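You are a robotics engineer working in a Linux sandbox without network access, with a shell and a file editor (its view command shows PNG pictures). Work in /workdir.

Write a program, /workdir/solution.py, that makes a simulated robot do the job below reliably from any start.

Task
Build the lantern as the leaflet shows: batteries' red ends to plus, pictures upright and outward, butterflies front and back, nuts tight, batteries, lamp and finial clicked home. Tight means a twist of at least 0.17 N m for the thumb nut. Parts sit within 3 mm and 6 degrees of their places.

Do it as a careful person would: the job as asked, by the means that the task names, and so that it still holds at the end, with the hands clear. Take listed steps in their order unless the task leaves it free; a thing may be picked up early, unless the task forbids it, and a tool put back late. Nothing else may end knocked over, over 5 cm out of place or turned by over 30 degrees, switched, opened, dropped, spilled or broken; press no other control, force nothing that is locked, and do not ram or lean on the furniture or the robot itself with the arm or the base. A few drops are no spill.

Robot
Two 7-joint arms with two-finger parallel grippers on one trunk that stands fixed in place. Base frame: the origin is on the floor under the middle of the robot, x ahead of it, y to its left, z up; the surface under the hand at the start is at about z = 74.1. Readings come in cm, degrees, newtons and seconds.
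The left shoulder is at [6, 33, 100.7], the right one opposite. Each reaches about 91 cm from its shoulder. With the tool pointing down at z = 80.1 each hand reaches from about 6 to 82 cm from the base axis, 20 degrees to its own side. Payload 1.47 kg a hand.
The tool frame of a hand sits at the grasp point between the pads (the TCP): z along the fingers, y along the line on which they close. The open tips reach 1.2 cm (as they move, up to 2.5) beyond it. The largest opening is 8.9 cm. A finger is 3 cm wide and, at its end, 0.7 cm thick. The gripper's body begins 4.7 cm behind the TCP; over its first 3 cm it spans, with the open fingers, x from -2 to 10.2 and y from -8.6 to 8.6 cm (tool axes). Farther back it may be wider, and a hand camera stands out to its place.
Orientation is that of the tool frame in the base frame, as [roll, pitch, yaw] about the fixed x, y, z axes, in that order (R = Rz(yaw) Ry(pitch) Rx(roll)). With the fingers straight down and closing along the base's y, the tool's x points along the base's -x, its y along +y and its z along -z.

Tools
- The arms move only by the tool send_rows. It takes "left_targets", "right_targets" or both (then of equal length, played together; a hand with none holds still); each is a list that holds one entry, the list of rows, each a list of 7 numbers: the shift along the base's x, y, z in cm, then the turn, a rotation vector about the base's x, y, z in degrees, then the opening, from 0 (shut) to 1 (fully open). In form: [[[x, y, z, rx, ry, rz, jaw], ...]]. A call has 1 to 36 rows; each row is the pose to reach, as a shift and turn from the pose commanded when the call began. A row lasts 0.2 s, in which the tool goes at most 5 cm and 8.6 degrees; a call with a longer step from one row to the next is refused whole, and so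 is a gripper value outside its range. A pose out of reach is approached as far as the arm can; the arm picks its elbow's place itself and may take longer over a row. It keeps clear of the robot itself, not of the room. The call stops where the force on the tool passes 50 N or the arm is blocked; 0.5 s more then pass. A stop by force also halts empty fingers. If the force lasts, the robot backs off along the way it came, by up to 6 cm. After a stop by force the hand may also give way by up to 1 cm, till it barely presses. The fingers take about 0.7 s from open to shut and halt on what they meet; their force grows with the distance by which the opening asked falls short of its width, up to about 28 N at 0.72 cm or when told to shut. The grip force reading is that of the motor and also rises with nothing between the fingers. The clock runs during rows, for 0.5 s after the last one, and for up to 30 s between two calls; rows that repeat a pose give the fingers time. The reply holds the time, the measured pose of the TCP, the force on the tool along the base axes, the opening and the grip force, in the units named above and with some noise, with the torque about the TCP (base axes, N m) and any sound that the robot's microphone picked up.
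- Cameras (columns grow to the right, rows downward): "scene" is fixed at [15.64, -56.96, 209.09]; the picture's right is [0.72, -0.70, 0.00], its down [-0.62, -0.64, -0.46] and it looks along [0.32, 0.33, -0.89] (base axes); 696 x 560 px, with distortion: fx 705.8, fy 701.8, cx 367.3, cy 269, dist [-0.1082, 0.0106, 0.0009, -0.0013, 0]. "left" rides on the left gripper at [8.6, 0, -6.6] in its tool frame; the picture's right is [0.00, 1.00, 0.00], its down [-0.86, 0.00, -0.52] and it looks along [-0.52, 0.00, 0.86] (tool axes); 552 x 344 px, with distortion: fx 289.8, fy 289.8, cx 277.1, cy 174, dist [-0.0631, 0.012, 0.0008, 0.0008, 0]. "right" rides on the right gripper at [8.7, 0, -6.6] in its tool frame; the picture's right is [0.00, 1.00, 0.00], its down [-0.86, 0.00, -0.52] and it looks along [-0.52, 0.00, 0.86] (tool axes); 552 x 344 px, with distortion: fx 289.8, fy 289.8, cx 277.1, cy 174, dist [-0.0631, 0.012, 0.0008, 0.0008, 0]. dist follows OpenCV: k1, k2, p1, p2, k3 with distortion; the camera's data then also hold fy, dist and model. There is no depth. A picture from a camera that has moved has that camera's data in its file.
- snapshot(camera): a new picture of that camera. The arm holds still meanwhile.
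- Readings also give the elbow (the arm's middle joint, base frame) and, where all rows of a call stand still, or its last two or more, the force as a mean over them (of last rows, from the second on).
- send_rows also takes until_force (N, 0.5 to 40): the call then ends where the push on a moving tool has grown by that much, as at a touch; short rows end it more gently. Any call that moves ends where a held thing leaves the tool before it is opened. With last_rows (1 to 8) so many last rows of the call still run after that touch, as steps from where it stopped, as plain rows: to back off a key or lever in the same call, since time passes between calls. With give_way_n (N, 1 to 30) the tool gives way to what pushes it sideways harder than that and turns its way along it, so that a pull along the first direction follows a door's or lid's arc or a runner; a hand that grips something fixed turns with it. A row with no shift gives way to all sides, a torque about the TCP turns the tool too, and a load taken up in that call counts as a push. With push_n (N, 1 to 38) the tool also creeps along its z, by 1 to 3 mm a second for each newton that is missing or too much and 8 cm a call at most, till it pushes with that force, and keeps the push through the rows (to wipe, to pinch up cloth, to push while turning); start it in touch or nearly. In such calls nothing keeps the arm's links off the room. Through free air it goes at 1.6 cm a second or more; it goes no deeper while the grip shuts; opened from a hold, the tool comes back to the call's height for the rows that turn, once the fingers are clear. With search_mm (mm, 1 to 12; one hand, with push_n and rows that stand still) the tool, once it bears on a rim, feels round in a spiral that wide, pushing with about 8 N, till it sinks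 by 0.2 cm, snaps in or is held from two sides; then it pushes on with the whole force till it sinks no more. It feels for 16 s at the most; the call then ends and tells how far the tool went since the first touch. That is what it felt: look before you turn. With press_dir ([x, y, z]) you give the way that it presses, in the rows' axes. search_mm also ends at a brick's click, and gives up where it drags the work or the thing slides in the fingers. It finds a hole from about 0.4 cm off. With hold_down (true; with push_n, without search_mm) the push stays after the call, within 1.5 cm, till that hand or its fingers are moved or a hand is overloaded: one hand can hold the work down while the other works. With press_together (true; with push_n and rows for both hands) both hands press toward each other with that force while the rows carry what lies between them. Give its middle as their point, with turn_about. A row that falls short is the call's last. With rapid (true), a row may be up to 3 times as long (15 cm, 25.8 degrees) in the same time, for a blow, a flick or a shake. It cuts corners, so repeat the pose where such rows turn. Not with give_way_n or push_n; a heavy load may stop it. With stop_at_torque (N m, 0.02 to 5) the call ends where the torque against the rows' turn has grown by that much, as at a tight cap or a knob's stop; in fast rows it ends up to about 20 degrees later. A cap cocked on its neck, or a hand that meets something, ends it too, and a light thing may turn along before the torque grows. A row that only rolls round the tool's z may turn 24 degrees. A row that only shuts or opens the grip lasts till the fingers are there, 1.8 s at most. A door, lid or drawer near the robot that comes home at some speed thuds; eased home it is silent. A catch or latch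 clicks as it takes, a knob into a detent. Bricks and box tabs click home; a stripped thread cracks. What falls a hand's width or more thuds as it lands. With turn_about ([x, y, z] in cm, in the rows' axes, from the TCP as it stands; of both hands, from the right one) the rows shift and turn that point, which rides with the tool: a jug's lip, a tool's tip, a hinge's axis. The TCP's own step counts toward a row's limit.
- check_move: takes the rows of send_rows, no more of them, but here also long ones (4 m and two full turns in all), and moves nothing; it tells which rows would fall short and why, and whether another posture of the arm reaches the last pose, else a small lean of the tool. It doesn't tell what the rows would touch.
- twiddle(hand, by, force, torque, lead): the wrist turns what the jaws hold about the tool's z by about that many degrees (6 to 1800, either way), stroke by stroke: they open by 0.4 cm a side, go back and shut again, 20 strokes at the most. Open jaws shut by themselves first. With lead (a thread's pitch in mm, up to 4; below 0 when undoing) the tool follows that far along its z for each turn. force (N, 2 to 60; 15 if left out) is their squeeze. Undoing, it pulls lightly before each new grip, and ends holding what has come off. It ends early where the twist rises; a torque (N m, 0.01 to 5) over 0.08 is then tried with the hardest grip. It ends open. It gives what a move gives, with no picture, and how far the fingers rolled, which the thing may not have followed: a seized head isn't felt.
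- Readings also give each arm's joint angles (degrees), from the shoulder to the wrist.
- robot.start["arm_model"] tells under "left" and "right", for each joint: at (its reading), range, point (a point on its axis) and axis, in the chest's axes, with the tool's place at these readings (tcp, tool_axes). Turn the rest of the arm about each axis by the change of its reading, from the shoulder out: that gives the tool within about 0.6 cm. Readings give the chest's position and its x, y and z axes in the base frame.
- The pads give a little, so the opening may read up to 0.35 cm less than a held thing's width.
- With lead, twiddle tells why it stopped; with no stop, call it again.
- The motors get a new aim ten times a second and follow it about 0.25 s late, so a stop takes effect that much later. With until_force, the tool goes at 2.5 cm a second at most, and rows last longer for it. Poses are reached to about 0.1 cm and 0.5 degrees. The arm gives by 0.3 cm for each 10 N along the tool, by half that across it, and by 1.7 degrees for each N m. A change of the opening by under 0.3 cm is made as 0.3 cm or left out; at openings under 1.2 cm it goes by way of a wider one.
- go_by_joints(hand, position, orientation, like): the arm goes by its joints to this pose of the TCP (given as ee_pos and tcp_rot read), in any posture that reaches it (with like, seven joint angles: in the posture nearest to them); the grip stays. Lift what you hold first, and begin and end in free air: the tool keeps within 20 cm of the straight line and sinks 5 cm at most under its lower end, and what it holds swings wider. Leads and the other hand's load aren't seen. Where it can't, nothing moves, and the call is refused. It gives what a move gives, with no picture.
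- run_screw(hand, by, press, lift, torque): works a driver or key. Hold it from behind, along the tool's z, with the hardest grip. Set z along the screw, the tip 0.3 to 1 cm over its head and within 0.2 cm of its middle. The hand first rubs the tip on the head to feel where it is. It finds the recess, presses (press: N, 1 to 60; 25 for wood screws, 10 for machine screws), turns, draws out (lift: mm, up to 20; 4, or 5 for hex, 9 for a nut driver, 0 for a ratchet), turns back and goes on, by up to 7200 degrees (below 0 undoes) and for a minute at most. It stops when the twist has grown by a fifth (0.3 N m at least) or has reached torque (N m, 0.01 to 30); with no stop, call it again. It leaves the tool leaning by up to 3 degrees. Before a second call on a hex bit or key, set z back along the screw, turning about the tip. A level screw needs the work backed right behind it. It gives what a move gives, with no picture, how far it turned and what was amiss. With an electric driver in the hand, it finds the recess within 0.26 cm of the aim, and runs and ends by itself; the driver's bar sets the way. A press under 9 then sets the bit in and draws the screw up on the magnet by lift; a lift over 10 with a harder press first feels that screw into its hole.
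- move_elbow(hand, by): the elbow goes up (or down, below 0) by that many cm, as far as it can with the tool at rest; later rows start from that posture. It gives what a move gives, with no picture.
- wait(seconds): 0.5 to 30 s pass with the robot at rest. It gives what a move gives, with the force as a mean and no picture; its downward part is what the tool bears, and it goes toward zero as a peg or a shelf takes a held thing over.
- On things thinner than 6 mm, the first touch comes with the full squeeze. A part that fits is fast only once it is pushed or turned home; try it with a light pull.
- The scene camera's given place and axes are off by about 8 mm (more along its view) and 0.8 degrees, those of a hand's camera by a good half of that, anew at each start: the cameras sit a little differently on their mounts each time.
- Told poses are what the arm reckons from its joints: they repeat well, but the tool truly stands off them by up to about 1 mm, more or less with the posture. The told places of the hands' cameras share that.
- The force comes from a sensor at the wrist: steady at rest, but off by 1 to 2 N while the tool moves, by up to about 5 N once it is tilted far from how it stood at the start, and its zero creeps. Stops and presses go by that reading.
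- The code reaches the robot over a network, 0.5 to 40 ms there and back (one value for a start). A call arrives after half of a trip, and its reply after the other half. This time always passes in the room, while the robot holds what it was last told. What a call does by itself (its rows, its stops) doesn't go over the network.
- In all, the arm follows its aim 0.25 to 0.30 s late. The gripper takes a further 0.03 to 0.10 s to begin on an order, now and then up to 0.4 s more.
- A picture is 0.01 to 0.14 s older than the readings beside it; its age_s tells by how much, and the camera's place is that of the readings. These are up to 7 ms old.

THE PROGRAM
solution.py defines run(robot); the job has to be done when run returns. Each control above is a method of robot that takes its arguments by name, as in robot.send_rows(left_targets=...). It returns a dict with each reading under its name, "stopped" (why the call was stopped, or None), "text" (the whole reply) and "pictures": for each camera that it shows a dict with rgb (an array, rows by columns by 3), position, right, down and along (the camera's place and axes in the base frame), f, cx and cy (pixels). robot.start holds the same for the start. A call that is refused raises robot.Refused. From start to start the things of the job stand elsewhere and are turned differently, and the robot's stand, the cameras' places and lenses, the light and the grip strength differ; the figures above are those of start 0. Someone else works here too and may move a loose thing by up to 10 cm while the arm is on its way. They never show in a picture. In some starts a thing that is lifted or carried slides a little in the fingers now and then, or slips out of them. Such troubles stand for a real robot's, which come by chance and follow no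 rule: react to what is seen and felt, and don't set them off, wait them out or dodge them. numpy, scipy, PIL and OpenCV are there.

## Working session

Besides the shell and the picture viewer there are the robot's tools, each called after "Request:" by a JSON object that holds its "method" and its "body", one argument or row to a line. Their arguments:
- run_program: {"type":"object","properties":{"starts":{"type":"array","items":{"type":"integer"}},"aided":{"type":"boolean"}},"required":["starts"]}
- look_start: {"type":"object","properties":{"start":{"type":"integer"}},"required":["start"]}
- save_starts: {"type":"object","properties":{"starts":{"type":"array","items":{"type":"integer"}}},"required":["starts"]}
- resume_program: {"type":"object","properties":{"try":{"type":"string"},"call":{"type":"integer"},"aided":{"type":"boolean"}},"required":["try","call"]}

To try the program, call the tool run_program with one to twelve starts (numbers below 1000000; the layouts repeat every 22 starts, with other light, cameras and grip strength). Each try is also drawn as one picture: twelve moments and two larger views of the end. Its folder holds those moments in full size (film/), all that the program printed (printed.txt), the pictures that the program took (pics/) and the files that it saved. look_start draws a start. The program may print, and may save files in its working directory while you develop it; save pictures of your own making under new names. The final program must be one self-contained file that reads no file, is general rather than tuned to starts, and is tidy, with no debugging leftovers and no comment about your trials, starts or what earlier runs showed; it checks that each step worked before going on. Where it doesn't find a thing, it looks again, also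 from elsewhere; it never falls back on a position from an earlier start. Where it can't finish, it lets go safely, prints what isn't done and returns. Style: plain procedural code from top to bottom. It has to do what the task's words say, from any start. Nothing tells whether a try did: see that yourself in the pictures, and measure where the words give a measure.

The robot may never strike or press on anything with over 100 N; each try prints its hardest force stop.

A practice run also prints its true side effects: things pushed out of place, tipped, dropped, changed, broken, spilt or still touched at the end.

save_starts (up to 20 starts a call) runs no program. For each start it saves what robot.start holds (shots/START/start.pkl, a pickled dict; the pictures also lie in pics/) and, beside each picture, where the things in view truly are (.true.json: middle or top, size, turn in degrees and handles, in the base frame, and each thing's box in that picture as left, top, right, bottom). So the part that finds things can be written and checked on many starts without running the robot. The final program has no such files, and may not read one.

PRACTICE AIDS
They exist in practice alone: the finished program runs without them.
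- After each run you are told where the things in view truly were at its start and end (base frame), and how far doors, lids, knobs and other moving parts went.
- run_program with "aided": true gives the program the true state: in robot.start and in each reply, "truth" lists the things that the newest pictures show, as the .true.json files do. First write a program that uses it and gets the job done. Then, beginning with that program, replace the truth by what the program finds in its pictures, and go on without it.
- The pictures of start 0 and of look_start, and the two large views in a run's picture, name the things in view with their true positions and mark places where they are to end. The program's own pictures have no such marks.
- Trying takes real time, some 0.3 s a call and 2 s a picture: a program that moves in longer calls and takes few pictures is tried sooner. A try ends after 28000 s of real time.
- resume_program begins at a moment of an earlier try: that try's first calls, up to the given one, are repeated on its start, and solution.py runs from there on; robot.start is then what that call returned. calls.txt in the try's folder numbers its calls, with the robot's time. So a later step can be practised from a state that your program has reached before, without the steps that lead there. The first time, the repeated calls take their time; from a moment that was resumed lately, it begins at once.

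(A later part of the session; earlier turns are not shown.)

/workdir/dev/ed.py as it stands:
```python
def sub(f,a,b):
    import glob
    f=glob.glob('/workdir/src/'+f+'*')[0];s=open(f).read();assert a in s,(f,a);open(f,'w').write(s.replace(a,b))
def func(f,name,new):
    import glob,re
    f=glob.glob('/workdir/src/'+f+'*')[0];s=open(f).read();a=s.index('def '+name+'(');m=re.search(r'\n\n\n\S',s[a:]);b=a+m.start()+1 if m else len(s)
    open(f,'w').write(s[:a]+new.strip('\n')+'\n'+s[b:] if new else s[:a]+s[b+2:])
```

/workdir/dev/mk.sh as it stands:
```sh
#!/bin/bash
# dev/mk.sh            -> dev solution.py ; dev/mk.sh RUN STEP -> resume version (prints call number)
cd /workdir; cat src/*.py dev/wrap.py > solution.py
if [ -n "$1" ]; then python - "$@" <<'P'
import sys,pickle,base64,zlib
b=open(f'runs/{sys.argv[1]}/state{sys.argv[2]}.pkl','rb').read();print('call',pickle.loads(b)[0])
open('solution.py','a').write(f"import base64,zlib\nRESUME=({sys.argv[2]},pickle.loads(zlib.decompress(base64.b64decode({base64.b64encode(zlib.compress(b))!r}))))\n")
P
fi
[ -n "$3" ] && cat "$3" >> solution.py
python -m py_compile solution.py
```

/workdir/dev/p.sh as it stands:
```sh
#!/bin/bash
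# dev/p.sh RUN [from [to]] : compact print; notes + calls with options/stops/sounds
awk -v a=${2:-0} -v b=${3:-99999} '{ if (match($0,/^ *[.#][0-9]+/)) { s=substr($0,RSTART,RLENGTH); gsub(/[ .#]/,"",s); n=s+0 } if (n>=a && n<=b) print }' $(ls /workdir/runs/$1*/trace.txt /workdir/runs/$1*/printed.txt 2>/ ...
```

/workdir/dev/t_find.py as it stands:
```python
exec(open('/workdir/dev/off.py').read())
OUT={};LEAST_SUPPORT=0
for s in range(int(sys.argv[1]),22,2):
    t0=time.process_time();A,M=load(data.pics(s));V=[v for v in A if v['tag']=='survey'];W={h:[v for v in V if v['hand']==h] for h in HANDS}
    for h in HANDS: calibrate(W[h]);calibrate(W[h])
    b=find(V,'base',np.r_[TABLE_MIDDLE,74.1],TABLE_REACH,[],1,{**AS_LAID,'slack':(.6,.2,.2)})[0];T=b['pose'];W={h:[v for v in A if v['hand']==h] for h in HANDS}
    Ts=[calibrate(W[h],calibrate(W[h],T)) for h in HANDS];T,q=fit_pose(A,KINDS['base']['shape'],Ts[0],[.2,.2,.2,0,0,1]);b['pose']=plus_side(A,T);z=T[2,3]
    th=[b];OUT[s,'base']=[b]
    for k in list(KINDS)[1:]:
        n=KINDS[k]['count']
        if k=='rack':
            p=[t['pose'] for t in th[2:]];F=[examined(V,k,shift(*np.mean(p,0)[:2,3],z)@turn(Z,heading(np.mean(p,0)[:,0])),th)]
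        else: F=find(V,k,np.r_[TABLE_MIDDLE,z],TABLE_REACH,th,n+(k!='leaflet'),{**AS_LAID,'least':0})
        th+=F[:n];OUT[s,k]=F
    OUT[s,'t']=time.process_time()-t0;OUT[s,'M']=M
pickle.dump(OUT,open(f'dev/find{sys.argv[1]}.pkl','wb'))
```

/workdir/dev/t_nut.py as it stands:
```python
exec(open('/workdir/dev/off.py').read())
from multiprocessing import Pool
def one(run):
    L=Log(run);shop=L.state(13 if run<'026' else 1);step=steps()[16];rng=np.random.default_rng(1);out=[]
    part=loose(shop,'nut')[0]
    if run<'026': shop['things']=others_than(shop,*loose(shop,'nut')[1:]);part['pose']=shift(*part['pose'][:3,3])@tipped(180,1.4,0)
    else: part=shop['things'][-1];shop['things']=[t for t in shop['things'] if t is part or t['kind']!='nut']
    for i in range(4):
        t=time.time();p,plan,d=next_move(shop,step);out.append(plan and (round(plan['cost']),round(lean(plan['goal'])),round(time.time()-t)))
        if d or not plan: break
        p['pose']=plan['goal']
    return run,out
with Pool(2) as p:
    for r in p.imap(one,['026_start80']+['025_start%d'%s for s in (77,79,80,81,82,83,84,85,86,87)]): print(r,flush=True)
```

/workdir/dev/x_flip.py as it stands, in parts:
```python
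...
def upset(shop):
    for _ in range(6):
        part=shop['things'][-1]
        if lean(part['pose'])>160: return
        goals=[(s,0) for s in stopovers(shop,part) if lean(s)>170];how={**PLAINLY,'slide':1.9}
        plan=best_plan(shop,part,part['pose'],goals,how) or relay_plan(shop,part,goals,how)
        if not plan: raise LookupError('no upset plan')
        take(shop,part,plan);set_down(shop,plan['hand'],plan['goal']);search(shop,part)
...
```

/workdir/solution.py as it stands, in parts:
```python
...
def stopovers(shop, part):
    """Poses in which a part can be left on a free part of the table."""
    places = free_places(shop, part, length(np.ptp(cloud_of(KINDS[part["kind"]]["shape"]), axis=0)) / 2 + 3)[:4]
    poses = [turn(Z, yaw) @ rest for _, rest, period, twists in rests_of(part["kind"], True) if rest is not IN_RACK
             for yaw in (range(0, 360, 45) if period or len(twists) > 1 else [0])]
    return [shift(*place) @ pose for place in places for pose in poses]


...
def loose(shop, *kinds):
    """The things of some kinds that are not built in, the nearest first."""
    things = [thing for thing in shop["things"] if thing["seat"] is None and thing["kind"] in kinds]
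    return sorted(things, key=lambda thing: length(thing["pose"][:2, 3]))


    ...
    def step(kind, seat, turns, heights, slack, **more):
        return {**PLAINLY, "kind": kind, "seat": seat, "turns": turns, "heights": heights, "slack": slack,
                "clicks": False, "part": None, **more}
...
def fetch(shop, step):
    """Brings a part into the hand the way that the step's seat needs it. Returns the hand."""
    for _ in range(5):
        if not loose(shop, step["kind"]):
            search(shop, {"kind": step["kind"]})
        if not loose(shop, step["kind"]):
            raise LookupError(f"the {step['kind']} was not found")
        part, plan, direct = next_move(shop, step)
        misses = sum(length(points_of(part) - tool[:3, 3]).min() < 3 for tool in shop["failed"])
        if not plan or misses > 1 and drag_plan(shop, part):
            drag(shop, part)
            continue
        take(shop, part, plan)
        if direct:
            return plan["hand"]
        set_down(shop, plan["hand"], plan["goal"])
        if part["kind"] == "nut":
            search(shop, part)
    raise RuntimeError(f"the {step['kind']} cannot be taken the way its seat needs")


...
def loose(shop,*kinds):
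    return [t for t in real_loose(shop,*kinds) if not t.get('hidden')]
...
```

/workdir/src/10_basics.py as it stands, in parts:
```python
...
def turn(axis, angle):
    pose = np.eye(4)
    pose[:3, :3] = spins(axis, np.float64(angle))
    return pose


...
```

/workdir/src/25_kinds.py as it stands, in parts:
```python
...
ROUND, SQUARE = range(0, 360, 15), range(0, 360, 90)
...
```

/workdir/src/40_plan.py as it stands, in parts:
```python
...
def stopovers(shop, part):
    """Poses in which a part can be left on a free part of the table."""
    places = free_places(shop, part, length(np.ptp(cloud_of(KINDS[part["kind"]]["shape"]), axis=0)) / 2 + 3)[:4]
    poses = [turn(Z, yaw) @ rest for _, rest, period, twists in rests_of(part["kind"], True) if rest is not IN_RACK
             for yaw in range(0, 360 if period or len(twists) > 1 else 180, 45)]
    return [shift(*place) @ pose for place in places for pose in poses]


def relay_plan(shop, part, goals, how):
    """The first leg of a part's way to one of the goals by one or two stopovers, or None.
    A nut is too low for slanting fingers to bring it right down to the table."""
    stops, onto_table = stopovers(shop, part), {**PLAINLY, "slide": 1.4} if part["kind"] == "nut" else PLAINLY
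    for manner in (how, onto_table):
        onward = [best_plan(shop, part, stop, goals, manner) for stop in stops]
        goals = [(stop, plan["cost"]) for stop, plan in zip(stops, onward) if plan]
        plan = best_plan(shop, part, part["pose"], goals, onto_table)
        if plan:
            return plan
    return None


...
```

```bash
cd /workdir; cat > /tmp/e.py <<'E'
exec(open('/workdir/dev/ed.py').read())
sub('40','''             for yaw in range(0, 360 if period or len(twists) > 1 else 180, 45)]
''','''             for yaw in (range(0, 360, 45) if period or len(twists) > 1 else [0])]
''')
sub('40','''        goals = [(stop, plan["cost"]) for stop, plan in zip(stops, onward) if plan]
''','''        goals = [(stop @ turn(Z, twist), plan["cost"]) for stop, plan in zip(stops, onward) if plan
                 for twist in (ROUND[::3] if how["turns"] == ROUND else [0])]
''')
E
python3 /tmp/e.py; sed -i "s/for s in (77,79,80,81,82,83,84,85,86,87)/for s in (84,77,79,86,87)/" dev/t_nut.py; sed -i "s/how={\*\*PLAINLY,'slide':1.9}/how={**PLAINLY,'slide':1.9,'turns':ROUND}/" dev/x_flip.py; timeout 570 python3 dev/t_nut.py | cut -c1-200
```

```text
('026_start80', [(21, 90, 8), (11, 0, 2), (2, 0, 0)])
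('025_start84', [(23, 90, 20), (12, 0, 12), (3, 0, 3)])
('025_start77', [(22, 90, 19), (12, 0, 13), (3, 0, 3)])
('025_start79', [(23, 90, 17), (12, 0, 10), (3, 0, 3)])
('025_start86', [(22, 90, 19), (12, 0, 13), (3, 0, 3)])
('025_start87', [(21, 90, 19), (12, 0, 13), (3, 0, 3)])
```

```bash
cd /workdir; cat > /tmp/e.py <<'E'
exec(open('/workdir/dev/ed.py').read())
sub('60','''    for _ in range(5):
        if not loose(shop, step["kind"]):''','''    for _ in range(10):
        if not loose(shop, step["kind"]):''')
sub('60','''    raise RuntimeError(f"the {step['kind']} cannot be taken''','''    raise LookupError(f"the {step['kind']} cannot be taken''')
E
python3 /tmp/e.py; (timeout 560 python3 dev/t_find.py 0 > /tmp/f0.txt 2>&1; tail -25 /tmp/f0.txt | cut -c1-160); dev/mk.sh; python3 -m pyflakes solution.py 2>&1 | head
```

```text
python3.13: No module named pyflakes
```

```bash
cd /workdir; ls -la dev/find0.pkl; timeout 300 python3 dev/t_find2.py 2>&1 | tail -22 | cut -c1-170
```

```text
-rw-r--r-- 1 agent agent 66508 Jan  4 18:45 dev/find0.pkl
base      [0.28 0.35 0.41] [0. 0. 0.] []
frame     [0.59 0.66 0.78] [0.1  0.14 0.22] [(1, 0.37, 0)]
butterfly [0.24 0.28 0.36] [0.08 0.14 0.15] [(5, 0.35, 1), (5, 0.44, 1), (6, 0.43, 2), (10, 0.58, 0), (11, 0.31, 0), (17, 0.37, 0)]
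tulip     [0.29 0.32 0.37] [0.09 0.17 0.26] [(1, 0.31, 1), (6, 0.41, 0), (6, 0.77, 0), (8, 0.3, 0), (8, 0.32, 0), (11, 0.33, 0), (16, 0.58, 1)]
rack      [0.14 0.25 0.45] [0. 0. 0.] []
leaflet   [0.67 0.7  0.82] [0. 0. 0.] []
roof      [0.51 0.54 0.61] [0.03 0.04 0.05] [(16, 0.59, 0)]
lamp      [0.49 0.53 0.58] [0.06 0.15 0.19] []
shade     [0.57 0.64 0.7 ] [0.23 0.31 0.46] []
post      [0.46 0.51 0.59] [0.21 0.23 0.27] []
battery   [0.44 0.48 0.6 ] [0. 0. 0.] [(12, 0.55, 0), (16, 0.33, 1)]
finial    [0.33 0.4  0.58] [0.09 0.15 0.15] [(2, 84), (3, 84), (5, 84), (16, 84)]
nut       [0.59 0.66 0.8 ] [0.23 0.28 0.31] []
19.212073657227272
[(0, 83.0, -26.0, 4, 0.76), (1, 89.0, -10.0, 10, 0.76), (2, 89.0, -17.0, 8, 0.83), (3, 86.0, -7.0, 7, 0.88), (4, 80.0, -15.0, -6, 0.79), (5, 81.0, -24.0, -3, 0.72), (6, 8
```

Request:
{"method": "run_program", "body": {
  "starts": [88,89,90,91,92,93,94,95,96,97,98,100],
  "aided": true
}}

```text
start 88: the program ran to its end; ended at 1421 s after 603 calls; force stops 0; side effects: none; picture: runs/027_start88/film.png
truly, at the start (base frame, cm): lantern base middle [39.8, -11.0, 80.6], turned -8.0 degrees; amber shade middle [60.8, -4.4, 76.7], turned 40.0 degrees; grooved post middle [47.6, 11.7, 78.7], turned -132.0 degrees; grooved post middle [43.9, 1.9, 78.7], turned -79.0 degrees; grooved post middle [68.8, 16.2, 78.7], turned -118.0 degrees; grooved post middle [59.8, 9.3, 78.7], turned -66.0 degrees; butterfly panel middle [70.5, -13.4, 79.1], turned -82.0 degrees; tulip panel middle [69.0, -2.9, 79.1], turned -82.0 degrees; butterfly panel middle [75.6, -2.0, 79.1], turned -82.0 degrees; tulip panel middle [77.1, -12.5, 79.1], turned -82.0 degrees; top frame middle [74.0, -27.2, 74.6], turned -81.0 degrees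; lantern roof middle [58.8, -53.4, 76.7], turned -139.0 degrees; battery middle [83.4, 9.9, 74.8], turned 63.0 degrees; battery middle [58.1, -16.0, 74.8], turned 137.0 degrees; lamp unit middle [71.3, -40.6, 76.5], turned 99.0 degrees; thumb nut middle [51.4, -29.4, 74.8], turned -73.0 degrees
truly, at the end (base frame, cm): lantern base middle [37.9, -9.7, 80.6], turned 8.0 degrees; amber shade middle [38.0, -9.7, 80.9], turned -169.0 degrees; grooved post middle [43.2, -13.6, 80.1], turned 98.0 degrees; grooved post middle [34.0, -14.9, 80.1], turned -82.0 degrees; grooved post middle [32.7, -5.8, 80.1], turned 98.0 degrees; grooved post middle [41.9, -4.5, 80.1], turned -83.0 degrees; butterfly panel middle [38.6, -14.3, 80.3], turned 8.0 degrees; tulip panel middle [42.6, -9.0, 80.3], turned 98.0 degrees; butterfly panel middle [37.3, -5.0, 80.3], turned -172.0 degrees; tulip panel middle [33.3, -10.4, 80.3], turned -82.0 degrees; top frame middle [38.0, -9.7, 85.2], turned -82.0 degrees; lantern roof middle [38.0, -9.7, 87.7], turned -131.0 degrees; lamp unit middle [37.9, -9.7, 78.4], turned 8.0 degrees; thumb nut middle [34.0, -14.9, 86.4], turned -125.0 degrees; thumb nut middle [41.8, -4.5, 86.4], turned -135.0 degrees; thumb nut middle [43.1, -13.6, 86.4], turned 61.0 degrees
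The lantern is built.

start 89: the program ran to its end; ended at 1496 s after 612 calls; force stops 0; side effects: none; picture: runs/027_start89/film.png
truly, at the start (base frame, cm): lantern base middle [51.6, -2.2, 80.9], turned 155.0 degrees; amber shade middle [64.3, 4.5, 77.1], turned 171.0 degrees; grooved post middle [49.6, 10.3, 79.1], turned -86.0 degrees; grooved post middle [53.5, 29.6, 79.1], turned -78.0 degrees; grooved post middle [48.7, 23.6, 79.1], turned -64.0 degrees; grooved post middle [57.9, 32.7, 79.1], turned -42.0 degrees; butterfly panel middle [72.6, 14.6, 79.5], turned -62.0 degrees; tulip panel middle [67.7, 24.0, 79.5], turned -62.0 degrees; butterfly panel middle [73.6, 27.1, 79.5], turned -62.0 degrees; tulip panel middle [78.5, 17.7, 79.5], turned -62.0 degrees; top frame middle [81.8, -16.3, 75.0], turned -85.0 degrees; lantern roof middle [78.2, -37.1, 77.0], turned -120.0 degrees; battery middle [42.0, 26.3, 75.2], turned 115.0 degrees; battery middle [49.5, 16.0, 75.2], turned -73.0 degrees; lamp unit middle [54.8, -23.4, 76.9], turned 0.0 degrees; thumb nut middle [67.8, -14.5, 75.2], turned -157.0 degrees
truly, at the end (base frame, cm): lantern base middle [51.7, -2.3, 80.9], turned 153.0 degrees; amber shade middle [51.8, -2.4, 81.2], turned 37.0 degrees; grooved post middle [57.9, -0.3, 80.5], turned -117.0 degrees; grooved post middle [45.5, -4.3, 80.5], turned -117.0 degrees; grooved post middle [49.7, 3.8, 80.5], turned -117.0 degrees; grooved post middle [53.8, -8.5, 80.5], turned -26.0 degrees; butterfly panel middle [53.8, 1.8, 80.7], turned 153.0 degrees; tulip panel middle [47.5, -0.2, 80.7], turned -117.0 degrees; butterfly panel middle [49.6, -6.4, 80.7], turned -27.0 degrees; tulip panel middle [55.9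, -4.4, 80.7], turned 64.0 degrees; top frame middle [51.7, -2.4, 85.6], turned -27.0 degrees; lantern roof middle [51.8, -2.4, 88.0], turned 32.0 degrees; lamp unit middle [51.7, -2.3, 78.7], turned 153.0 degrees; thumb nut middle [49.7, 3.9, 86.8], turned 86.0 degrees; thumb nut middle [45.6, -4.4, 86.8], turned 88.0 degrees; thumb nut middle [57.9, -0.3, 86.8], turned 175.0 degrees
Trying again, as the finial was not seen between the fingers.
The lantern is built.

start 90: the program ran to its end; ended at 1490 s after 644 calls; force stops 0; side effects: none; picture: runs/027_start90/film.png
truly, at the start (base frame, cm): lantern base middle [65.7, -3.4, 80.7], turned -83.0 degrees; amber shade middle [54.0, -40.0, 76.9], turned 99.0 degrees; grooved post middle [59.1, 16.2, 78.9], turned -114.0 degrees; grooved post middle [66.3, 13.1, 78.9], turned -86.0 degrees; grooved post middle [67.0, 19.4, 78.9], turned -69.0 degrees; grooved post middle [63.0, 27.2, 78.9], turned -81.0 degrees; butterfly panel middle [74.9, 2.3, 79.3], turned -82.0 degrees; tulip panel middle [73.4, 12.8, 79.3], turned -82.0 degrees; butterfly panel middle [79.9, 13.7, 79.3], turned -82.0 degrees; tulip panel middle [81.4, 3.2, 79.3], turned -82.0 degrees; top frame middle [76.5, -19.4, 74.8], turned -78.0 degrees; lantern roof middle [79.1, -40.3, 76.9], turned -168.0 degrees; battery middle [70.8, 30.1, 75.0], turned 98.0 degrees; battery middle [49.9, -10.0, 75.0], turned -76.0 degrees; lamp unit middle [51.3, -21.9, 76.7], turned -154.0 degrees; thumb nut middle [63.5, -18.8, 75.0], turned -162.0 degrees
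truly, at the end (base frame, cm): lantern base middle [40.7, 4.8, 80.7], turned -102.0 degrees; amber shade middle [40.8, 4.9, 81.0], turned 3.0 degrees; grooved post middle [37.2, 10.3, 80.3], turned 166.0 degrees; grooved post middle [35.3, 1.2, 80.3], turned -101.0 degrees; grooved post middle [46.2, 8.4, 80.3], turned -100.0 degrees; grooved post middle [44.4, -0.6, 80.3], turned -12.0 degrees; butterfly panel middle [36.1, 5.7, 80.5], turned -102.0 degrees; tulip panel middle [39.9, 0.3, 80.5], turned -12.0 degrees; butterfly panel middle [45.4, 3.8, 80.5], turned 79.0 degrees; tulip panel middle [41.7, 9.3, 80.5], turned 168.0 degrees; top frame middle [40.8, 4.9, 85.4], turned 169.0 degrees; lantern roof middle [40.8, 4.9, 87.9], turned 90.0 degrees; lamp unit middle [40.7, 4.8, 78.5], turned 78.0 degrees; thumb nut middle [37.2, 10.2, 86.6], turned 113.0 degrees; thumb nut middle [44.3, -0.6, 86.6], turned -178.0 degrees; thumb nut middle [35.3, 1.2, 86.6], turned -78.0 degrees
The lantern is built.

start 91: the program ran to its end; ended at 1488 s after 650 calls; force stops 0; side effects: none; picture: runs/027_start91/film.png
truly, at the start (base frame, cm): lantern base middle [62.1, 7.8, 80.7], turned -80.0 degrees; amber shade middle [73.8, -19.1, 76.9], turned 145.0 degrees; grooved post middle [54.9, 26.2, 78.9], turned -85.0 degrees; grooved post middle [46.4, 25.5, 78.9], turned -71.0 degrees; grooved post middle [58.9, 28.9, 78.9], turned -59.0 degrees; grooved post middle [52.6, 31.2, 78.9], turned -105.0 degrees; butterfly panel middle [72.1, 12.4, 79.2], turned -80.0 degrees; tulip panel middle [70.3, 22.9, 79.2], turned -80.0 degrees; butterfly panel middle [76.9, 24.0, 79.2], turned -80.0 degrees; tulip panel middle [78.6, 13.5, 79.2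], turned -80.0 degrees; top frame middle [75.6, -5.9, 74.8], turned -78.0 degrees; lantern roof middle [51.0, -34.3, 76.8], turned -162.0 degrees; battery middle [40.3, 12.9, 75.0], turned 51.0 degrees; battery middle [57.0, 42.2, 75.0], turned 79.0 degrees; lamp unit middle [58.9, -8.1, 76.7], turned 98.0 degrees; thumb nut middle [60.5, -15.3, 75.0], turned -118.0 degrees
truly, at the end (base frame, cm): lantern base middle [39.7, -3.9, 80.7], turned -89.0 degrees; amber shade middle [39.7, -3.9, 81.0], turned -52.0 degrees; grooved post middle [35.2, -8.7, 80.3], turned -179.0 degrees; grooved post middle [35.0, 0.6, 80.3], turned -179.0 degrees; grooved post middle [44.1, 0.9, 80.3], turned -89.0 degrees; grooved post middle [44.4, -8.4, 80.3], turned 2.0 degrees; butterfly panel middle [35.0, -4.0, 80.4], turned -88.0 degrees; tulip panel middle [39.8, -8.6, 80.4], turned 2.0 degrees; butterfly panel middle [44.4, -3.7, 80.4], turned 92.0 degrees; tulip panel middle [39.6, 0.8, 80.4], turned -179.0 degrees; top frame middle [39.7, -3.8, 85.4], turned -178.0 degrees; lantern roof middle [39.7, -3.8, 87.8], turned -27.0 degrees; lamp unit middle [39.7, -3.9, 78.5], turned 91.0 degrees; thumb nut middle [35.0, 0.6, 86.6], turned 90.0 degrees; thumb nut middle [44.4, -8.4, 86.6], turned 40.0 degrees; thumb nut middle [44.2, 0.8, 86.6], turned 59.0 degrees
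Trying again, as the nut was not seen between the fingers.
The lantern is built.

start 92: the program ran to its end; ended at 1573 s after 687 calls; force stops 0; side effects: none; picture: runs/027_start92/film.png
truly, at the start (base frame, cm): lantern base middle [59.0, 3.9, 81.2], turned 176.0 degrees; amber shade middle [46.9, -5.9, 77.4], turned 16.0 degrees; grooved post middle [46.1, 15.1, 79.4], turned -114.0 degrees; grooved post middle [64.9, 14.9, 79.4], turned -115.0 degrees; grooved post middle [72.6, 28.3, 79.4], turned -125.0 degrees; grooved post middle [57.2, 33.7, 79.4], turned -80.0 degrees; butterfly panel middle [71.1, 9.3, 79.8], turned -95.0 degrees; tulip panel middle [72.0, 19.9, 79.8], turned -95.0 degrees; butterfly panel middle [78.6, 19.4, 79.8], turned -95.0 degrees; tulip panel middle [77.7, 8.8, 79.8], turned -95.0 degrees; top frame middle [70.9, -14.4, 75.3], turned -91.0 degrees; lantern roof middle [43.7, -27.1, 77.4], turned 60.0 degrees; battery middle [43.4, 8.2, 75.5], turned -105.0 degrees; battery middle [71.3, -2.9, 75.5], turned 157.0 degrees; lamp unit middle [57.0, -11.6, 77.2], turned -35.0 degrees; thumb nut middle [64.2, -23.3, 75.5], turned 87.0 degrees
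truly, at the end (base frame, cm): lantern base middle [33.3, -2.4, 81.2], turned 180.0 degrees; amber shade middle [33.3, -2.4, 81.5], turned 121.0 degrees; grooved post middle [37.9, 2.2, 80.8], turned -179.0 degrees; grooved post middle [28.7, -6.9, 80.8], turned -1.0 degrees; grooved post middle [37.9, -6.9, 80.8], turned -90.0 degrees; grooved post middle [28.7, 2.2, 80.8], turned 180.0 degrees; butterfly panel middle [33.3, 2.3, 81.0], turned 180.0 degrees; tulip panel middle [28.6, -2.3, 81.0], turned -90.0 degrees; butterfly panel middle [33.3, -6.9, 81.0], turned 0.0 degrees; tulip panel middle [37.9, -2.3, 81.0], turned 90.0 degrees; top frame middle [33.3, -2.2, 85.9], turned -90.0 degrees; lantern roof middle [33.3, -2.3, 88.3], turned -118.0 degrees; lamp unit middle [33.3, -2.4, 79.0], turned 0.0 degrees; thumb nut middle [28.7, -6.9, 87.1], turned -7.0 degrees; thumb nut middle [28.7, 2.3, 87.1], turned 174.0 degrees; thumb nut middle [37.9, 2.2, 87.1], turned -92.0 degrees
Trying again, as the hand was stopped on its way across.
Trying again, as the hand was stopped on its way across.
The lantern is built.

start 93: the program ran to its end; ended at 1629 s after 697 calls; force stops 0; side effects: none; picture: runs/027_start93/film.png
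truly, at the start (base frame, cm): lantern base middle [53.5, -10.9, 80.2], turned -24.0 degrees; amber shade middle [70.8, -13.4, 76.4], turned -153.0 degrees; grooved post middle [50.3, 9.2, 78.4], turned -131.0 degrees; grooved post middle [61.6, 13.2, 78.4], turned -118.0 degrees; grooved post middle [68.3, 19.9, 78.4], turned -101.0 degrees; grooved post middle [69.8, 24.2, 78.4], turned -103.0 degrees; butterfly panel middle [67.3, -2.5, 78.7], turned -90.0 degrees; tulip panel middle [67.3, 8.1, 78.7], turned -90.0 degrees; butterfly panel middle [73.9, 8.1, 78.7], turned -90.0 degrees; tulip panel middle [73.9, -2.5, 78.7], turned -90.0 degrees; top frame middle [71.5, -27.5, 74.3], turned -86.0 degrees; lantern roof middle [64.4, -49.8, 76.3], turned -171.0 degrees; battery middle [76.8, -12.1, 74.5], turned 106.0 degrees; battery middle [37.9, -12.8, 74.5], turned 66.0 degrees; lamp unit middle [46.5, -45.8, 76.2], turned -21.0 degrees; thumb nut middle [56.1, -23.0, 74.5], turned -15.0 degrees
truly, at the end (base frame, cm): lantern base middle [35.7, 4.2, 80.2], turned 1.0 degrees; amber shade middle [35.7, 4.1, 80.5], turned -167.0 degrees; grooved post middle [31.2, -0.5, 79.8], turned -180.0 degrees; grooved post middle [40.4, -0.4, 79.8], turned 1.0 degrees; grooved post middle [40.3, 8.8, 79.8], turned -89.0 degrees; grooved post middle [31.1, 8.8, 79.8], turned 0.0 degrees; butterfly panel middle [35.7, -0.6, 79.9], turned 1.0 degrees; tulip panel middle [40.4, 4.2, 79.9], turned 90.0 degrees; butterfly panel middle [35.7, 8.9, 79.9], turned -180.0 degrees; tulip panel middle [31.1, 4.1, 79.9], turned -90.0 degrees; top frame middle [35.8, 4.2, 84.9], turned 90.0 degrees; lantern roof middle [35.8, 4.3, 87.3], turned -170.0 degrees; lamp unit middle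 [35.7, 4.2, 78.0], turned -179.0 degrees; thumb nut middle [40.3, 8.8, 86.1], turned 50.0 degrees; thumb nut middle [31.2, -0.5, 86.1], turned -125.0 degrees; thumb nut middle [40.4, -0.4, 86.1], turned -9.0 degrees
Trying again, as the nut was not seen between the fingers.
The lantern is built.

start 94: the program ran to its end; ended at 972 s after 664 calls; force stops 0; side effects: none; picture: runs/027_start94/film.png
truly, at the start (base frame, cm): lantern base middle [63.6, -9.3, 79.7], turned -99.0 degrees; amber shade middle [48.3, -49.9, 75.9], turned 13.0 degrees; grooved post middle [50.9, 9.3, 77.9], turned -128.0 degrees; grooved post middle [59.6, 20.1, 77.9], turned -135.0 degrees; grooved post middle [72.5, 11.4, 77.9], turned -84.0 degrees; grooved post middle [67.1, 22.5, 77.9], turned -75.0 degrees; butterfly panel middle [73.9, -7.6, 78.3], turned -100.0 degrees; tulip panel middle [75.8, 2.9, 78.3], turned -100.0 degrees; butterfly panel middle [82.3, 1.7, 78.3], turned -100.0 degrees; tulip panel middle [80.4, -8.7, 78.3], turned -100.0 degrees; top frame middle [72.7, -28.9, 73.8], turned -100.0 degrees; lantern roof middle [69.1, -51.3, 75.9], turned 169.0 degrees; battery middle [47.3, -21.2, 74.0], turned 122.0 degrees; battery middle [55.0, -20.5, 74.0], turned -64.0 degrees; lamp unit middle [49.7, -7.8, 75.7], turned -163.0 degrees; thumb nut middle [55.3, -33.0, 74.0], turned -100.0 degrees
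truly, at the end (base frame, cm): lantern base middle [35.9, 3.9, 79.7], turned -90.0 degrees; amber shade middle [36.0, 3.9, 80.0], turned -156.0 degrees; grooved post middle [31.4, 8.5, 79.3], turned 179.0 degrees; grooved post middle [40.5, 8.5, 79.3], turned -92.0 degrees; grooved post middle [40.4, -0.7, 79.3], turned -90.0 degrees; grooved post middle [31.3, -0.7, 79.3], turned 0.0 degrees; butterfly panel middle [31.3, 3.9, 79.5], turned -91.0 degrees; tulip panel middle [35.9, -0.8, 79.5], turned 0.0 degrees; butterfly panel middle [40.5, 3.9, 79.5], turned 90.0 degrees; tulip panel middle [35.9, 8.5, 79.5], turned 180.0 degrees; top frame middle [40.8, -1.3, 81.3], turned 119.0 degrees; lantern roof middle [69.1, -51.3, 75.9], turned 169.0 degrees; lamp unit middle [35.9, 3.9, 77.5], turned -90.0 degrees; thumb nut middle [55.3, -33.0, 74.0], turned -100.0 degrees; thumb nut middle [41.9, -35.7, 74.0], turned -77.0 degrees; thumb nut middle [49.1, -37.7, 74.0], turned -89.0 degrees
Trying again, as the hand was stopped on its way up.
Trying again, as the arm could not swing across.
Trying again, as the post was not seen between the fingers.
Trying again, as the butterfly has moved.
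Trying again, as the hand was stopped on its way across.
Giving up, as the frame was not found. Not built in: frame, nut, nut, nut, nut, roof, finial.

start 95: the program ran to its end; ended at 1117 s after 456 calls; force stops 2, the hardest at 50 N; side effects: none; picture: runs/027_start95/film.png
truly, at the start (base frame, cm): lantern base middle [55.2, 3.3, 79.5], turned -132.0 degrees; amber shade middle [72.5, -12.6, 75.7], turned 12.0 degrees; grooved post middle [67.5, 32.0, 77.7], turned -115.0 degrees; grooved post middle [56.0, 31.5, 77.7], turned -78.0 degrees; grooved post middle [72.9, 34.1, 77.7], turned -106.0 degrees; grooved post middle [62.1, 38.1, 77.7], turned -98.0 degrees; butterfly panel middle [70.7, 10.4, 78.1], turned -83.0 degrees; tulip panel middle [69.3, 20.9, 78.1], turned -83.0 degrees; butterfly panel middle [75.8, 21.7, 78.1], turned -83.0 degrees; tulip panel middle [77.2, 11.2, 78.1], turned -83.0 degrees; top frame middle [81.7, -8.2, 73.6], turned -164.0 degrees; lantern roof middle [44.3, -17.5, 75.6], turned 20.0 degrees; battery middle [44.2, 21.3, 73.8], turned 71.0 degrees; battery middle [78.5, 38.1, 73.8], turned -147.0 degrees; lamp unit middle [57.4, -12.2, 75.5], turned 79.0 degrees; thumb nut middle [67.4, -14.3, 73.8], turned -63.0 degrees
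truly, at the end (base frame, cm): lantern base middle [55.3, 3.3, 79.5], turned -132.0 degrees; amber shade middle [72.5, -12.6, 75.7], turned 12.0 degrees; grooved post middle [67.5, 32.0, 77.7], turned -115.0 degrees; grooved post middle [56.0, 31.5, 77.7], turned -78.0 degrees; grooved post middle [72.9, 34.1, 77.7], turned -106.0 degrees; grooved post middle [62.1, 38.1, 77.7], turned -98.0 degrees; butterfly panel middle [70.7, 10.4, 78.1], turned -83.0 degrees; tulip panel middle [69.3, 20.9, 78.1], turned -83.0 degrees; butterfly panel middle [75.8, 21.7, 78.1], turned -83.0 degrees; tulip panel middle [77.2, 11.2, 78.1], turned -83.0 degrees; top frame middle [81.7, -8.2, 73.6], turned -164.0 degrees; lantern roof middle [44.3, -17.5, 75.6], turned 20.0 degrees; battery middle [56.3, 2.3, 76.4], turned 171.0 degrees; battery middle [78.5, 38.1, 73.8], turned -147.0 degrees; lamp unit middle [57.4, -12.2, 75.5], turned 79.0 degrees; thumb nut middle [67.4, -14.3, 73.8], turned -63.0 degrees
Trying again, as the battery did not click home.
Trying again, as the battery did not click home.
Trying again, as the battery did not click home.
Trying again, as the battery did not click home.
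Trying again, as the battery did not click home.
Trying again, as the battery does not sit in its place.
Giving up, as the battery cannot be taken the way its seat needs. Not built in: battery, battery, lamp, shade, post, post, post, post, butterfly, tulip, butterfly, tulip, frame, nut, nut, nut, nut, roof, finial.

start 96: the program ran to its end; ended at 1615 s after 694 calls; force stops 1, the hardest at 50 N; side effects: none; picture: runs/027_start96/film.png
truly, at the start (base frame, cm): lantern base middle [38.8, -25.2, 80.2], turned 172.0 degrees; amber shade middle [49.6, -37.9, 76.4], turned 110.0 degrees; grooved post middle [74.3, 17.9, 78.4], turned -104.0 degrees; grooved post middle [73.6, 10.5, 78.4], turned -89.0 degrees; grooved post middle [68.9, 22.7, 78.4], turned -72.0 degrees; grooved post middle [72.5, 27.1, 78.4], turned -100.0 degrees; butterfly panel middle [68.5, -7.5, 78.7], turned -122.0 degrees; tulip panel middle [74.2, 1.4, 78.7], turned -122.0 degrees; butterfly panel middle [79.7, -2.1, 78.7], turned -122.0 degrees; tulip panel middle [74.1, -11.0, 78.7], turned -122.0 degrees; top frame middle [72.5, -24.7, 74.3], turned 169.0 degrees; lantern roof middle [71.0, -44.6, 76.3], turned 106.0 degrees; battery middle [62.2, 26.3, 74.5], turned -52.0 degrees; battery middle [87.0, 22.4, 74.5], turned 135.0 degrees; lamp unit middle [51.1, 0.0, 76.2], turned -168.0 degrees; thumb nut middle [59.3, -14.5, 74.5], turned -85.0 degrees
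truly, at the end (base frame, cm): lantern base middle [36.4, -2.3, 80.2], turned -176.0 degrees; amber shade middle [36.4, -2.3, 80.5], turned -53.0 degrees; grooved post middle [41.3, -6.6, 79.8], turned -87.0 degrees; grooved post middle [32.1, -7.2, 79.8], turned 94.0 degrees; grooved post middle [31.4, 1.9, 79.8], turned -176.0 degrees; grooved post middle [40.7, 2.6, 79.8], turned 4.0 degrees; butterfly panel middle [36.1, 2.3, 79.9], turned -175.0 degrees; tulip panel middle [31.7, -2.7, 79.9], turned -86.0 degrees; butterfly panel middle [36.7, -7.0, 79.9], turned 4.0 degrees; top frame middle [36.4, -2.4, 84.9], turned 94.0 degrees; lantern roof middle [36.4, -2.3, 87.3], turned -70.0 degrees; lamp unit middle [36.4, -2.3, 78.0], turned 4.0 degrees; thumb nut middle [31.5, 1.9, 86.1], turned 78.0 degrees; thumb nut middle [41.3, -6.6, 86.1], turned -92.0 degrees; thumb nut middle [40.7, 2.6, 86.1], turned -47.0 degrees; thumb nut middle [32.1, -7.3, 86.1], turned 20.0 degrees
Trying again, as the shade has moved.
The lantern is built.

start 97: the program ran to its end; ended at 1633 s after 708 calls; force stops 0; side effects: none; picture: runs/027_start97/film.png
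truly, at the start (base frame, cm): lantern base middle [43.4, 29.2, 79.4], turned 26.0 degrees; amber shade middle [70.0, -11.0, 75.6], turned -48.0 degrees; grooved post middle [64.1, 13.7, 77.6], turned -83.0 degrees; grooved post middle [57.0, 27.2, 77.6], turned -88.0 degrees; grooved post middle [60.8, 21.5, 77.6], turned -107.0 degrees; grooved post middle [61.3, 31.2, 77.6], turned -86.0 degrees; butterfly panel middle [68.7, 8.1, 78.0], turned -105.0 degrees; tulip panel middle [71.4, 18.3, 78.0], turned -105.0 degrees; butterfly panel middle [77.8, 16.7, 78.0], turned -105.0 degrees; tulip panel middle [75.1, 6.4, 78.0], turned -105.0 degrees; top frame middle [42.5, 2.2, 73.5], turned -163.0 degrees; lantern roof middle [64.5, -20.7, 75.5], turned -58.0 degrees; battery middle [63.1, -5.3, 73.7], turned -122.0 degrees; battery middle [42.5, 14.2, 73.7], turned -14.0 degrees; lamp unit middle [36.9, -12.4, 75.4], turned -170.0 degrees; thumb nut middle [55.0, -14.0, 73.7], turned -92.0 degrees
truly, at the end (base frame, cm): lantern base middle [43.4, 29.6, 79.4], turned 24.0 degrees; grooved post middle [41.1, 23.5, 79.0], turned 25.0 degrees; grooved post middle [49.5, 27.3, 79.0], turned 24.0 degrees; grooved post middle [37.3, 31.9, 79.0], turned 114.0 degrees; tulip panel middle [39.2, 27.6, 79.2], turned -66.0 degrees; top frame middle [43.5, 29.6, 84.1], turned -66.0 degrees; lantern roof middle [43.6, 29.5, 86.5], turned -35.0 degrees; thumb nut middle [41.1, 23.5, 85.3], turned -39.0 degrees; thumb nut middle [45.7, 35.7, 85.3], turned -95.0 degrees; thumb nut middle [37.3, 31.9, 85.3], turned -64.0 degrees; thumb nut middle [49.5, 27.3, 85.3], turned -101.0 degrees; crystal finial middle [43.6, 29.5, 89.9], turned -39.0 degrees; resin pen middle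 [61.4, 42.7, 74.9], turned -94.0 degrees; resin pen middle [61.7, 47.5, 74.9], turned -94.0 degrees; pen rest middle [62.1, 47.5, 73.9], turned -94.0 degrees; resin pen middle [62.1, 52.4, 74.9], turned -94.0 degrees
The lantern is built.

start 98: the program ran to its end; ended at 2151 s after 963 calls; force stops 1, the hardest at 50 N; side effects: lantern nut on the floor; picture: runs/027_start98/film.png
truly, at the start (base frame, cm): lantern base middle [52.1, 1.0, 81.0], turned 123.0 degrees; amber shade middle [70.1, -13.9, 77.2], turned -104.0 degrees; grooved post middle [64.0, 28.9, 79.2], turned -77.0 degrees; grooved post middle [57.8, 31.7, 79.2], turned -103.0 degrees; grooved post middle [54.6, 27.3, 79.2], turned -70.0 degrees; grooved post middle [48.6, 38.1, 79.2], turned -37.0 degrees; butterfly panel middle [74.9, 15.9, 79.6], turned -66.0 degrees; tulip panel middle [70.7, 25.6, 79.6], turned -66.0 degrees; butterfly panel middle [76.7, 28.2, 79.6], turned -66.0 degrees; tulip panel middle [81.0, 18.5, 79.6], turned -66.0 degrees; top frame middle [83.4, -3.3, 75.1], turned -75.0 degrees; lantern roof middle [74.9, -34.1, 77.1], turned 81.0 degrees; battery middle [43.4, 13.2, 75.3], turned -40.0 degrees; battery middle [75.1, 5.8, 75.3], turned 156.0 degrees; lamp unit middle [52.7, -16.6, 77.0], turned 1.0 degrees; thumb nut middle [64.9, -16.8, 75.3], turned -68.0 degrees
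truly, at the end (base frame, cm): lantern base middle [42.0, 0.0, 81.0], turned 88.0 degrees; amber shade middle [42.0, -0.1, 81.3], turned -168.0 degrees; top frame middle [42.0, 0.0, 85.7], turned 178.0 degrees; lantern roof middle [74.9, -34.1, 77.1], turned 81.0 degrees; lamp unit middle [42.0, 0.0, 78.8], turned -92.0 degrees; thumb nut middle [46.4, -4.8, 86.9], turned 137.0 degrees; thumb nut middle [37.5, 4.7, 86.9], turned -23.0 degrees; thumb nut middle [46.7, 4.4, 86.9], turned 11.0 degrees; crystal finial middle [74.7, -22.2, 76.3], turned -101.0 degrees; resin pen middle [53.8, 52.1, 76.5], turned -75.0 degrees; resin pen middle [52.6, 56.7, 76.5], turned -75.0 degrees; pen rest middle [52.9, 56.9, 75.5], turned -75.0 degrees; resin pen middle [51.3, 61.5, 76.5], turned -75.0 degrees; wax pot middle [46.0, 67.2, 75.7], turned -75.0 degrees; battery rest middle [59.4, 20.8, 75.3], turned 105.0 degrees
Trying again, as the hand was stopped on its way up.
Trying again, as the hand was stopped on its way across.
Giving up, as the nut was not found. Not built in: nut, roof, finial.

start 100: the program ran to its end; ended at 1592 s after 757 calls; force stops 0; side effects: none; picture: runs/027_start100/film.png
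truly, at the start (base frame, cm): lantern base middle [48.5, -26.1, 79.8], turned 59.0 degrees; amber shade middle [61.2, -46.2, 76.0], turned -32.0 degrees; grooved post middle [68.0, 1.7, 78.0], turned -87.0 degrees; grooved post middle [57.3, 6.0, 78.0], turned -84.0 degrees; grooved post middle [62.4, 4.6, 78.0], turned -109.0 degrees; grooved post middle [69.5, 15.2, 78.0], turned -124.0 degrees; butterfly panel middle [77.7, -13.4, 78.3], turned -100.0 degrees; tulip panel middle [79.6, -2.9, 78.3], turned -100.0 degrees; butterfly panel middle [86.1, -4.1, 78.3], turned -100.0 degrees; tulip panel middle [84.2, -14.5, 78.3], turned -100.0 degrees; top frame middle [77.5, -35.6, 73.9], turned -112.0 degrees; lantern roof middle [71.9, -48.5, 75.9], turned 86.0 degrees; battery middle [71.3, -23.4, 74.1], turned 4.0 degrees; battery middle [71.8, -16.6, 74.1], turned 120.0 degrees; lamp unit middle [60.0, -55.8, 75.8], turned -150.0 degrees; thumb nut middle [60.7, -30.7, 74.1], turned -71.0 degrees
truly, at the end (base frame, cm): lantern base middle [42.2, 0.1, 79.8], turned 42.0 degrees; amber shade middle [42.2, 0.0, 80.1], turned 141.0 degrees; grooved post middle [42.5, 6.6, 79.4], turned 41.0 degrees; grooved post middle [41.8, -6.4, 79.4], turned -139.0 degrees; grooved post middle [48.7, -0.3, 79.4], turned -138.0 degrees; grooved post middle [35.7, 0.5, 79.4], turned 132.0 degrees; tulip panel middle [45.7, 3.2, 79.5], turned 132.0 degrees; butterfly panel middle [39.0, 3.6, 79.5], turned -138.0 degrees; top frame middle [42.3, 0.1, 84.5], turned 42.0 degrees; lantern roof middle [42.2, 0.1, 86.9], turned 157.0 degrees; lamp unit middle [42.2, 0.1, 77.6], turned 42.0 degrees; thumb nut middle [48.7, -0.3, 85.7], turned 142.0 degrees; thumb nut middle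 [42.5, 6.6, 85.7], turned -22.0 degrees; thumb nut middle [41.8, -6.4, 85.7], turned 90.0 degrees; thumb nut middle [35.7, 0.4, 85.7], turned 23.0 degrees; crystal finial middle [42.2, 0.1, 90.2], turned 98.0 degrees
Trying again, as the butterfly did not go in.
Trying again, as the hand was stopped on its way across.
Trying again, as the hand was stopped on its way up.
The lantern is built.
```

```bash
cd /workdir
for s in 95 96 98; do grep -B3 -E "passed 50|force on the tool pass|too hard|overload" runs/027_start$s/trace.txt | cut -c1-200 | head -8; done; echo; W=170 dev/p.sh 027_start95 | grep -v -E "lantern 0" | sed -n '/STEP 0/,$p' | sed 's/hardest force.*//' | head -50
```

```text
#118 t216 pushed 20.0 0.0
   .119 send l {'push_n': 30, 'press_dir': [0, 0, -1]} [54.45 3.76 79.97] F [-9.8 1.5 30.6] T [0.44 -0.13 0.07] o 0.0
#119 t218 pushed 30.0 0.0
   .120 send l {'push_n': 38, 'press_dir': [0, 0, -1]} [54.61 3.52 80.03] F [-0.6 -0.3 0.4] T [0.03 -0.09 0.0] o 0.0 stops so far: 1, the hardest at 50 N stopped in row 4 (left hand): the force on the
--
   .169 send r {'until_force': 5} [54.11 4.28 79.97] F [-0.7 -0.5 1.0] T [0.04 -0.09 0.02] o 0.0 stops so far: 1, the hardest at 50 N stopped in row 5 (right hand): the force on the tool changed by as
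   .170 send r {'push_n': 20, 'press_dir': [0, 0, -1]} [54.01 4.59 79.89] F [-11.0 -4.3 20.0] T [0.06 -0.1 0.05] o 0.0 stops so far: 1, the hardest at 50 N
#170 t311 pushed 20.0 0.0
#188 t324 in battery 0.53
   .189 send l {'push_n': 12, 'press_dir': [0, 0, -1]} [36.09 -3.58 79.42] F [0.9 2.5 10.8] T [0.07 0.37 -0.07] o 1.36
#189 t326 pushed 12.0 0.0
   .190 send l {'push_n': 22, 'press_dir': [0, 0, -1]} [36.11 -3.6 79.24] F [1.1 -0.5 -0.8] T [0.02 0.03 -0.03] o 1.36 stops so far: 1, the hardest at 50 N stopped in row 2 (left hand): the force on t
#90 t155 in battery 0.72
   .91 send r {'push_n': 12, 'press_dir': [0, 0, -1]} [43.48 -0.22 80.06] F [-4.0 -5.3 11.3] T [0.19 0.14 0.14] o 1.39
#91 t157 pushed 12.0 0.0
   .92 send r {'push_n': 22, 'press_dir': [0, 0, -1]} [43.48 -0.2 79.86] F [0.8 0.7 -0.4] T [-0.09 0.03 0.05] o 1.39 stops so far: 1, the hardest at 50 N stopped in row 3 (right hand): the force on th

#50 t108 === STEP 0 battery cpu 37.12
#50 t108 take battery right 2.7 tilt 0 0.0 1.4 [44.17 21.28 73.78]
#57 t115 near battery 0.73 0.6 [0.13 0.22 0.01 0 0 0.46]
#67 t129 load battery 0.65 [-0.09 0.02 -0.01 0 -1.48 -0.42]
#69 t132 load battery 0.6 [-0.02 0.01 -0.03 0 -0.39 0.22]
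   .71 send r {'until_force': 6} [54.13 4.2 79.11] F [-0.8 -0.9 0.8] T [0.08 -0.08 0.01] o 1.39 STOP
#71 t135 touch battery 1.1
#71 t135 in battery 1.1
   .72 send r {'push_n': 12, 'press_dir': [0, 0, -1]} [54.2 4.29 79.05] F [-4.6 -4.2 12.0] T [0.18 -0.11 0.03] o 1.39
#72 t137 pushed 12.0 0.0
   .73 send r {'push_n': 22, 'press_dir': [0, 0, -1]} [54.2 4.29 78.51] F [-8.5 -6.2 20.2] T [0.22 -0.14 0.05] o 1.39
#73 t138 pushed 22.0 0.0
   .74 send r {'push_n': 30, 'press_dir': [0, 0, -1]} [54.2 4.28 78.49] F [-13.8 -10.7 30.3] T [0.26 -0.12 0.08] o 1.39
#74 t140 pushed 30.0 0.0
#77 t143 seated battery 0.47 [0.05 0.09 -0.44 0.18 -0.17 -1.66]
   .83 send l {'until_force': 5} [54.13 4.13 80.1] F [-0.5 0 0.2] T [0 -0.06 0] o 0 STOP
   .84 send l {'push_n': 20, 'press_dir': [0, 0, -1]} [54.39 3.88 80.04] F [-4.4 0.5 20.1] T [0.23 -0.14 0.03] o 0.0
#84 t156 pushed 20.0 0.0
   .85 send l {'push_n': 30, 'press_dir': [0, 0, -1]} [54.4 3.86 80.01] F [-9.5 3.4 30.6] T [0.45 -0.08 0.03] o 0.0
#85 t158 pushed 30.0 0.0
   .86 send l {'push_n': 38, 'press_dir': [0, 0, -1]} [54.41 3.85 80.0] F [-13.4 5.4 37.8] T [0.63 -0.03 0.1] o 0.0
#86 t159 pushed 38.0 0.0
#86 t159 pressed battery 1.12
#87 t161 TROUBLE the battery did not click home
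#96 t171 seated battery 0.31 [0.1 0.26 0.22 0.15 -0.13 2.18]
   .100 send l {'until_force': 5} [54.12 4.13 80.05] F [-0.5 -0.2 0.9] T [-0.02 -0.04 0.01] o 0 STOP
   .101 send l {'push_n': 20, 'press_dir': [0, 0, -1]} [54.48 3.72 80.01] F [-2.9 -0.6 19.4] T [0.2 -0.14 -0.01] o 0.0
#101 t187 pushed 20.0 0.0
   .102 send l {'push_n': 30, 'press_dir': [0, 0, -1]} [54.64 3.5 79.95] F [-6.4 0.2 30.1] T [0.39 -0.13 -0.01] o 0.0
#102 t188 pushed 30.0 0.0
   .103 send l {'push_n': 38, 'press_dir': [0, 0, -1]} [54.64 3.48 79.93] F [-9.0 2.0 38.1] T [0.55 -0.12 -0.02] o 0.0
#103 t190 pushed 38.0 0.0
#103 t190 pressed battery 0.95
#104 t192 TROUBLE the battery did not click home
#113 t202 seated battery 0.31 [0.07 0.18 0.34 0.06 -0.05 0.9]
   .117 send l {'until_force': 5} [54.22 4.05 80.07] F [-1.0 -0.6 0.7] T [0.01 -0.08 0.01] o 0 STOP
   .118 send l {'push_n': 20, 'press_dir': [0, 0, -1]} [54.44 3.78 79.99] F [-3.8 -1.6 19.6] T [0.2 -0.15 0.01] o 0.0
#118 t216 pushed 20.0 0.0
   .119 send l {'push_n': 30, 'press_dir': [0, 0, -1]} [54.45 3.76 79.97] F [-9.8 1.5 30.6] T [0.44 -0.13 0.07] o 0.0
#119 t218 pushed 30.0 0.0
   .120 send l {'push_n': 38, 'press_dir': [0, 0, -1]} [54.61 3.52 80.03] F [-0.6 -0.3 0.4] T [0.03 -0.09 0] o 0 stops so far: 1, the hardest at 50 N stopped in row 4 (le
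#120 t219 pushed 38.0 0.0
#120 t219 pressed battery 1.05
#121 t221 TROUBLE the battery did not click home
#130 t233 seated battery 0.32 [0.14 0.09 -0.11 -0.01 0.01 -0.28]
   .134 send l {'until_force': 5} [54.17 4.17 80.07] F [-0.7 -0.2 0.2] T [0.04 -0.1 0.01] o 0 stops so far: 1, the hardest at 50 N STOP
   .135 send l {'push_n': 20, 'press_dir': [0, 0, -1]} [54.55 3.55 79.92] F [-2.0 -3.3 17.8] T [0.09 -0.27 -0.05] o 0 stops so far: 1, the hardest at 50 N
#135 t246 pushed 20.0 0.0
   .136 send l {'push_n': 30, 'press_dir': [0, 0, -1]} [54.63 3.3 79.84] F [-5.4 -2.9 30.2] T [0.3 -0.26 0.02] o 0 stops so far: 1, the hardest at 50 N
#136 t248 pushed 30.0 0.0
```

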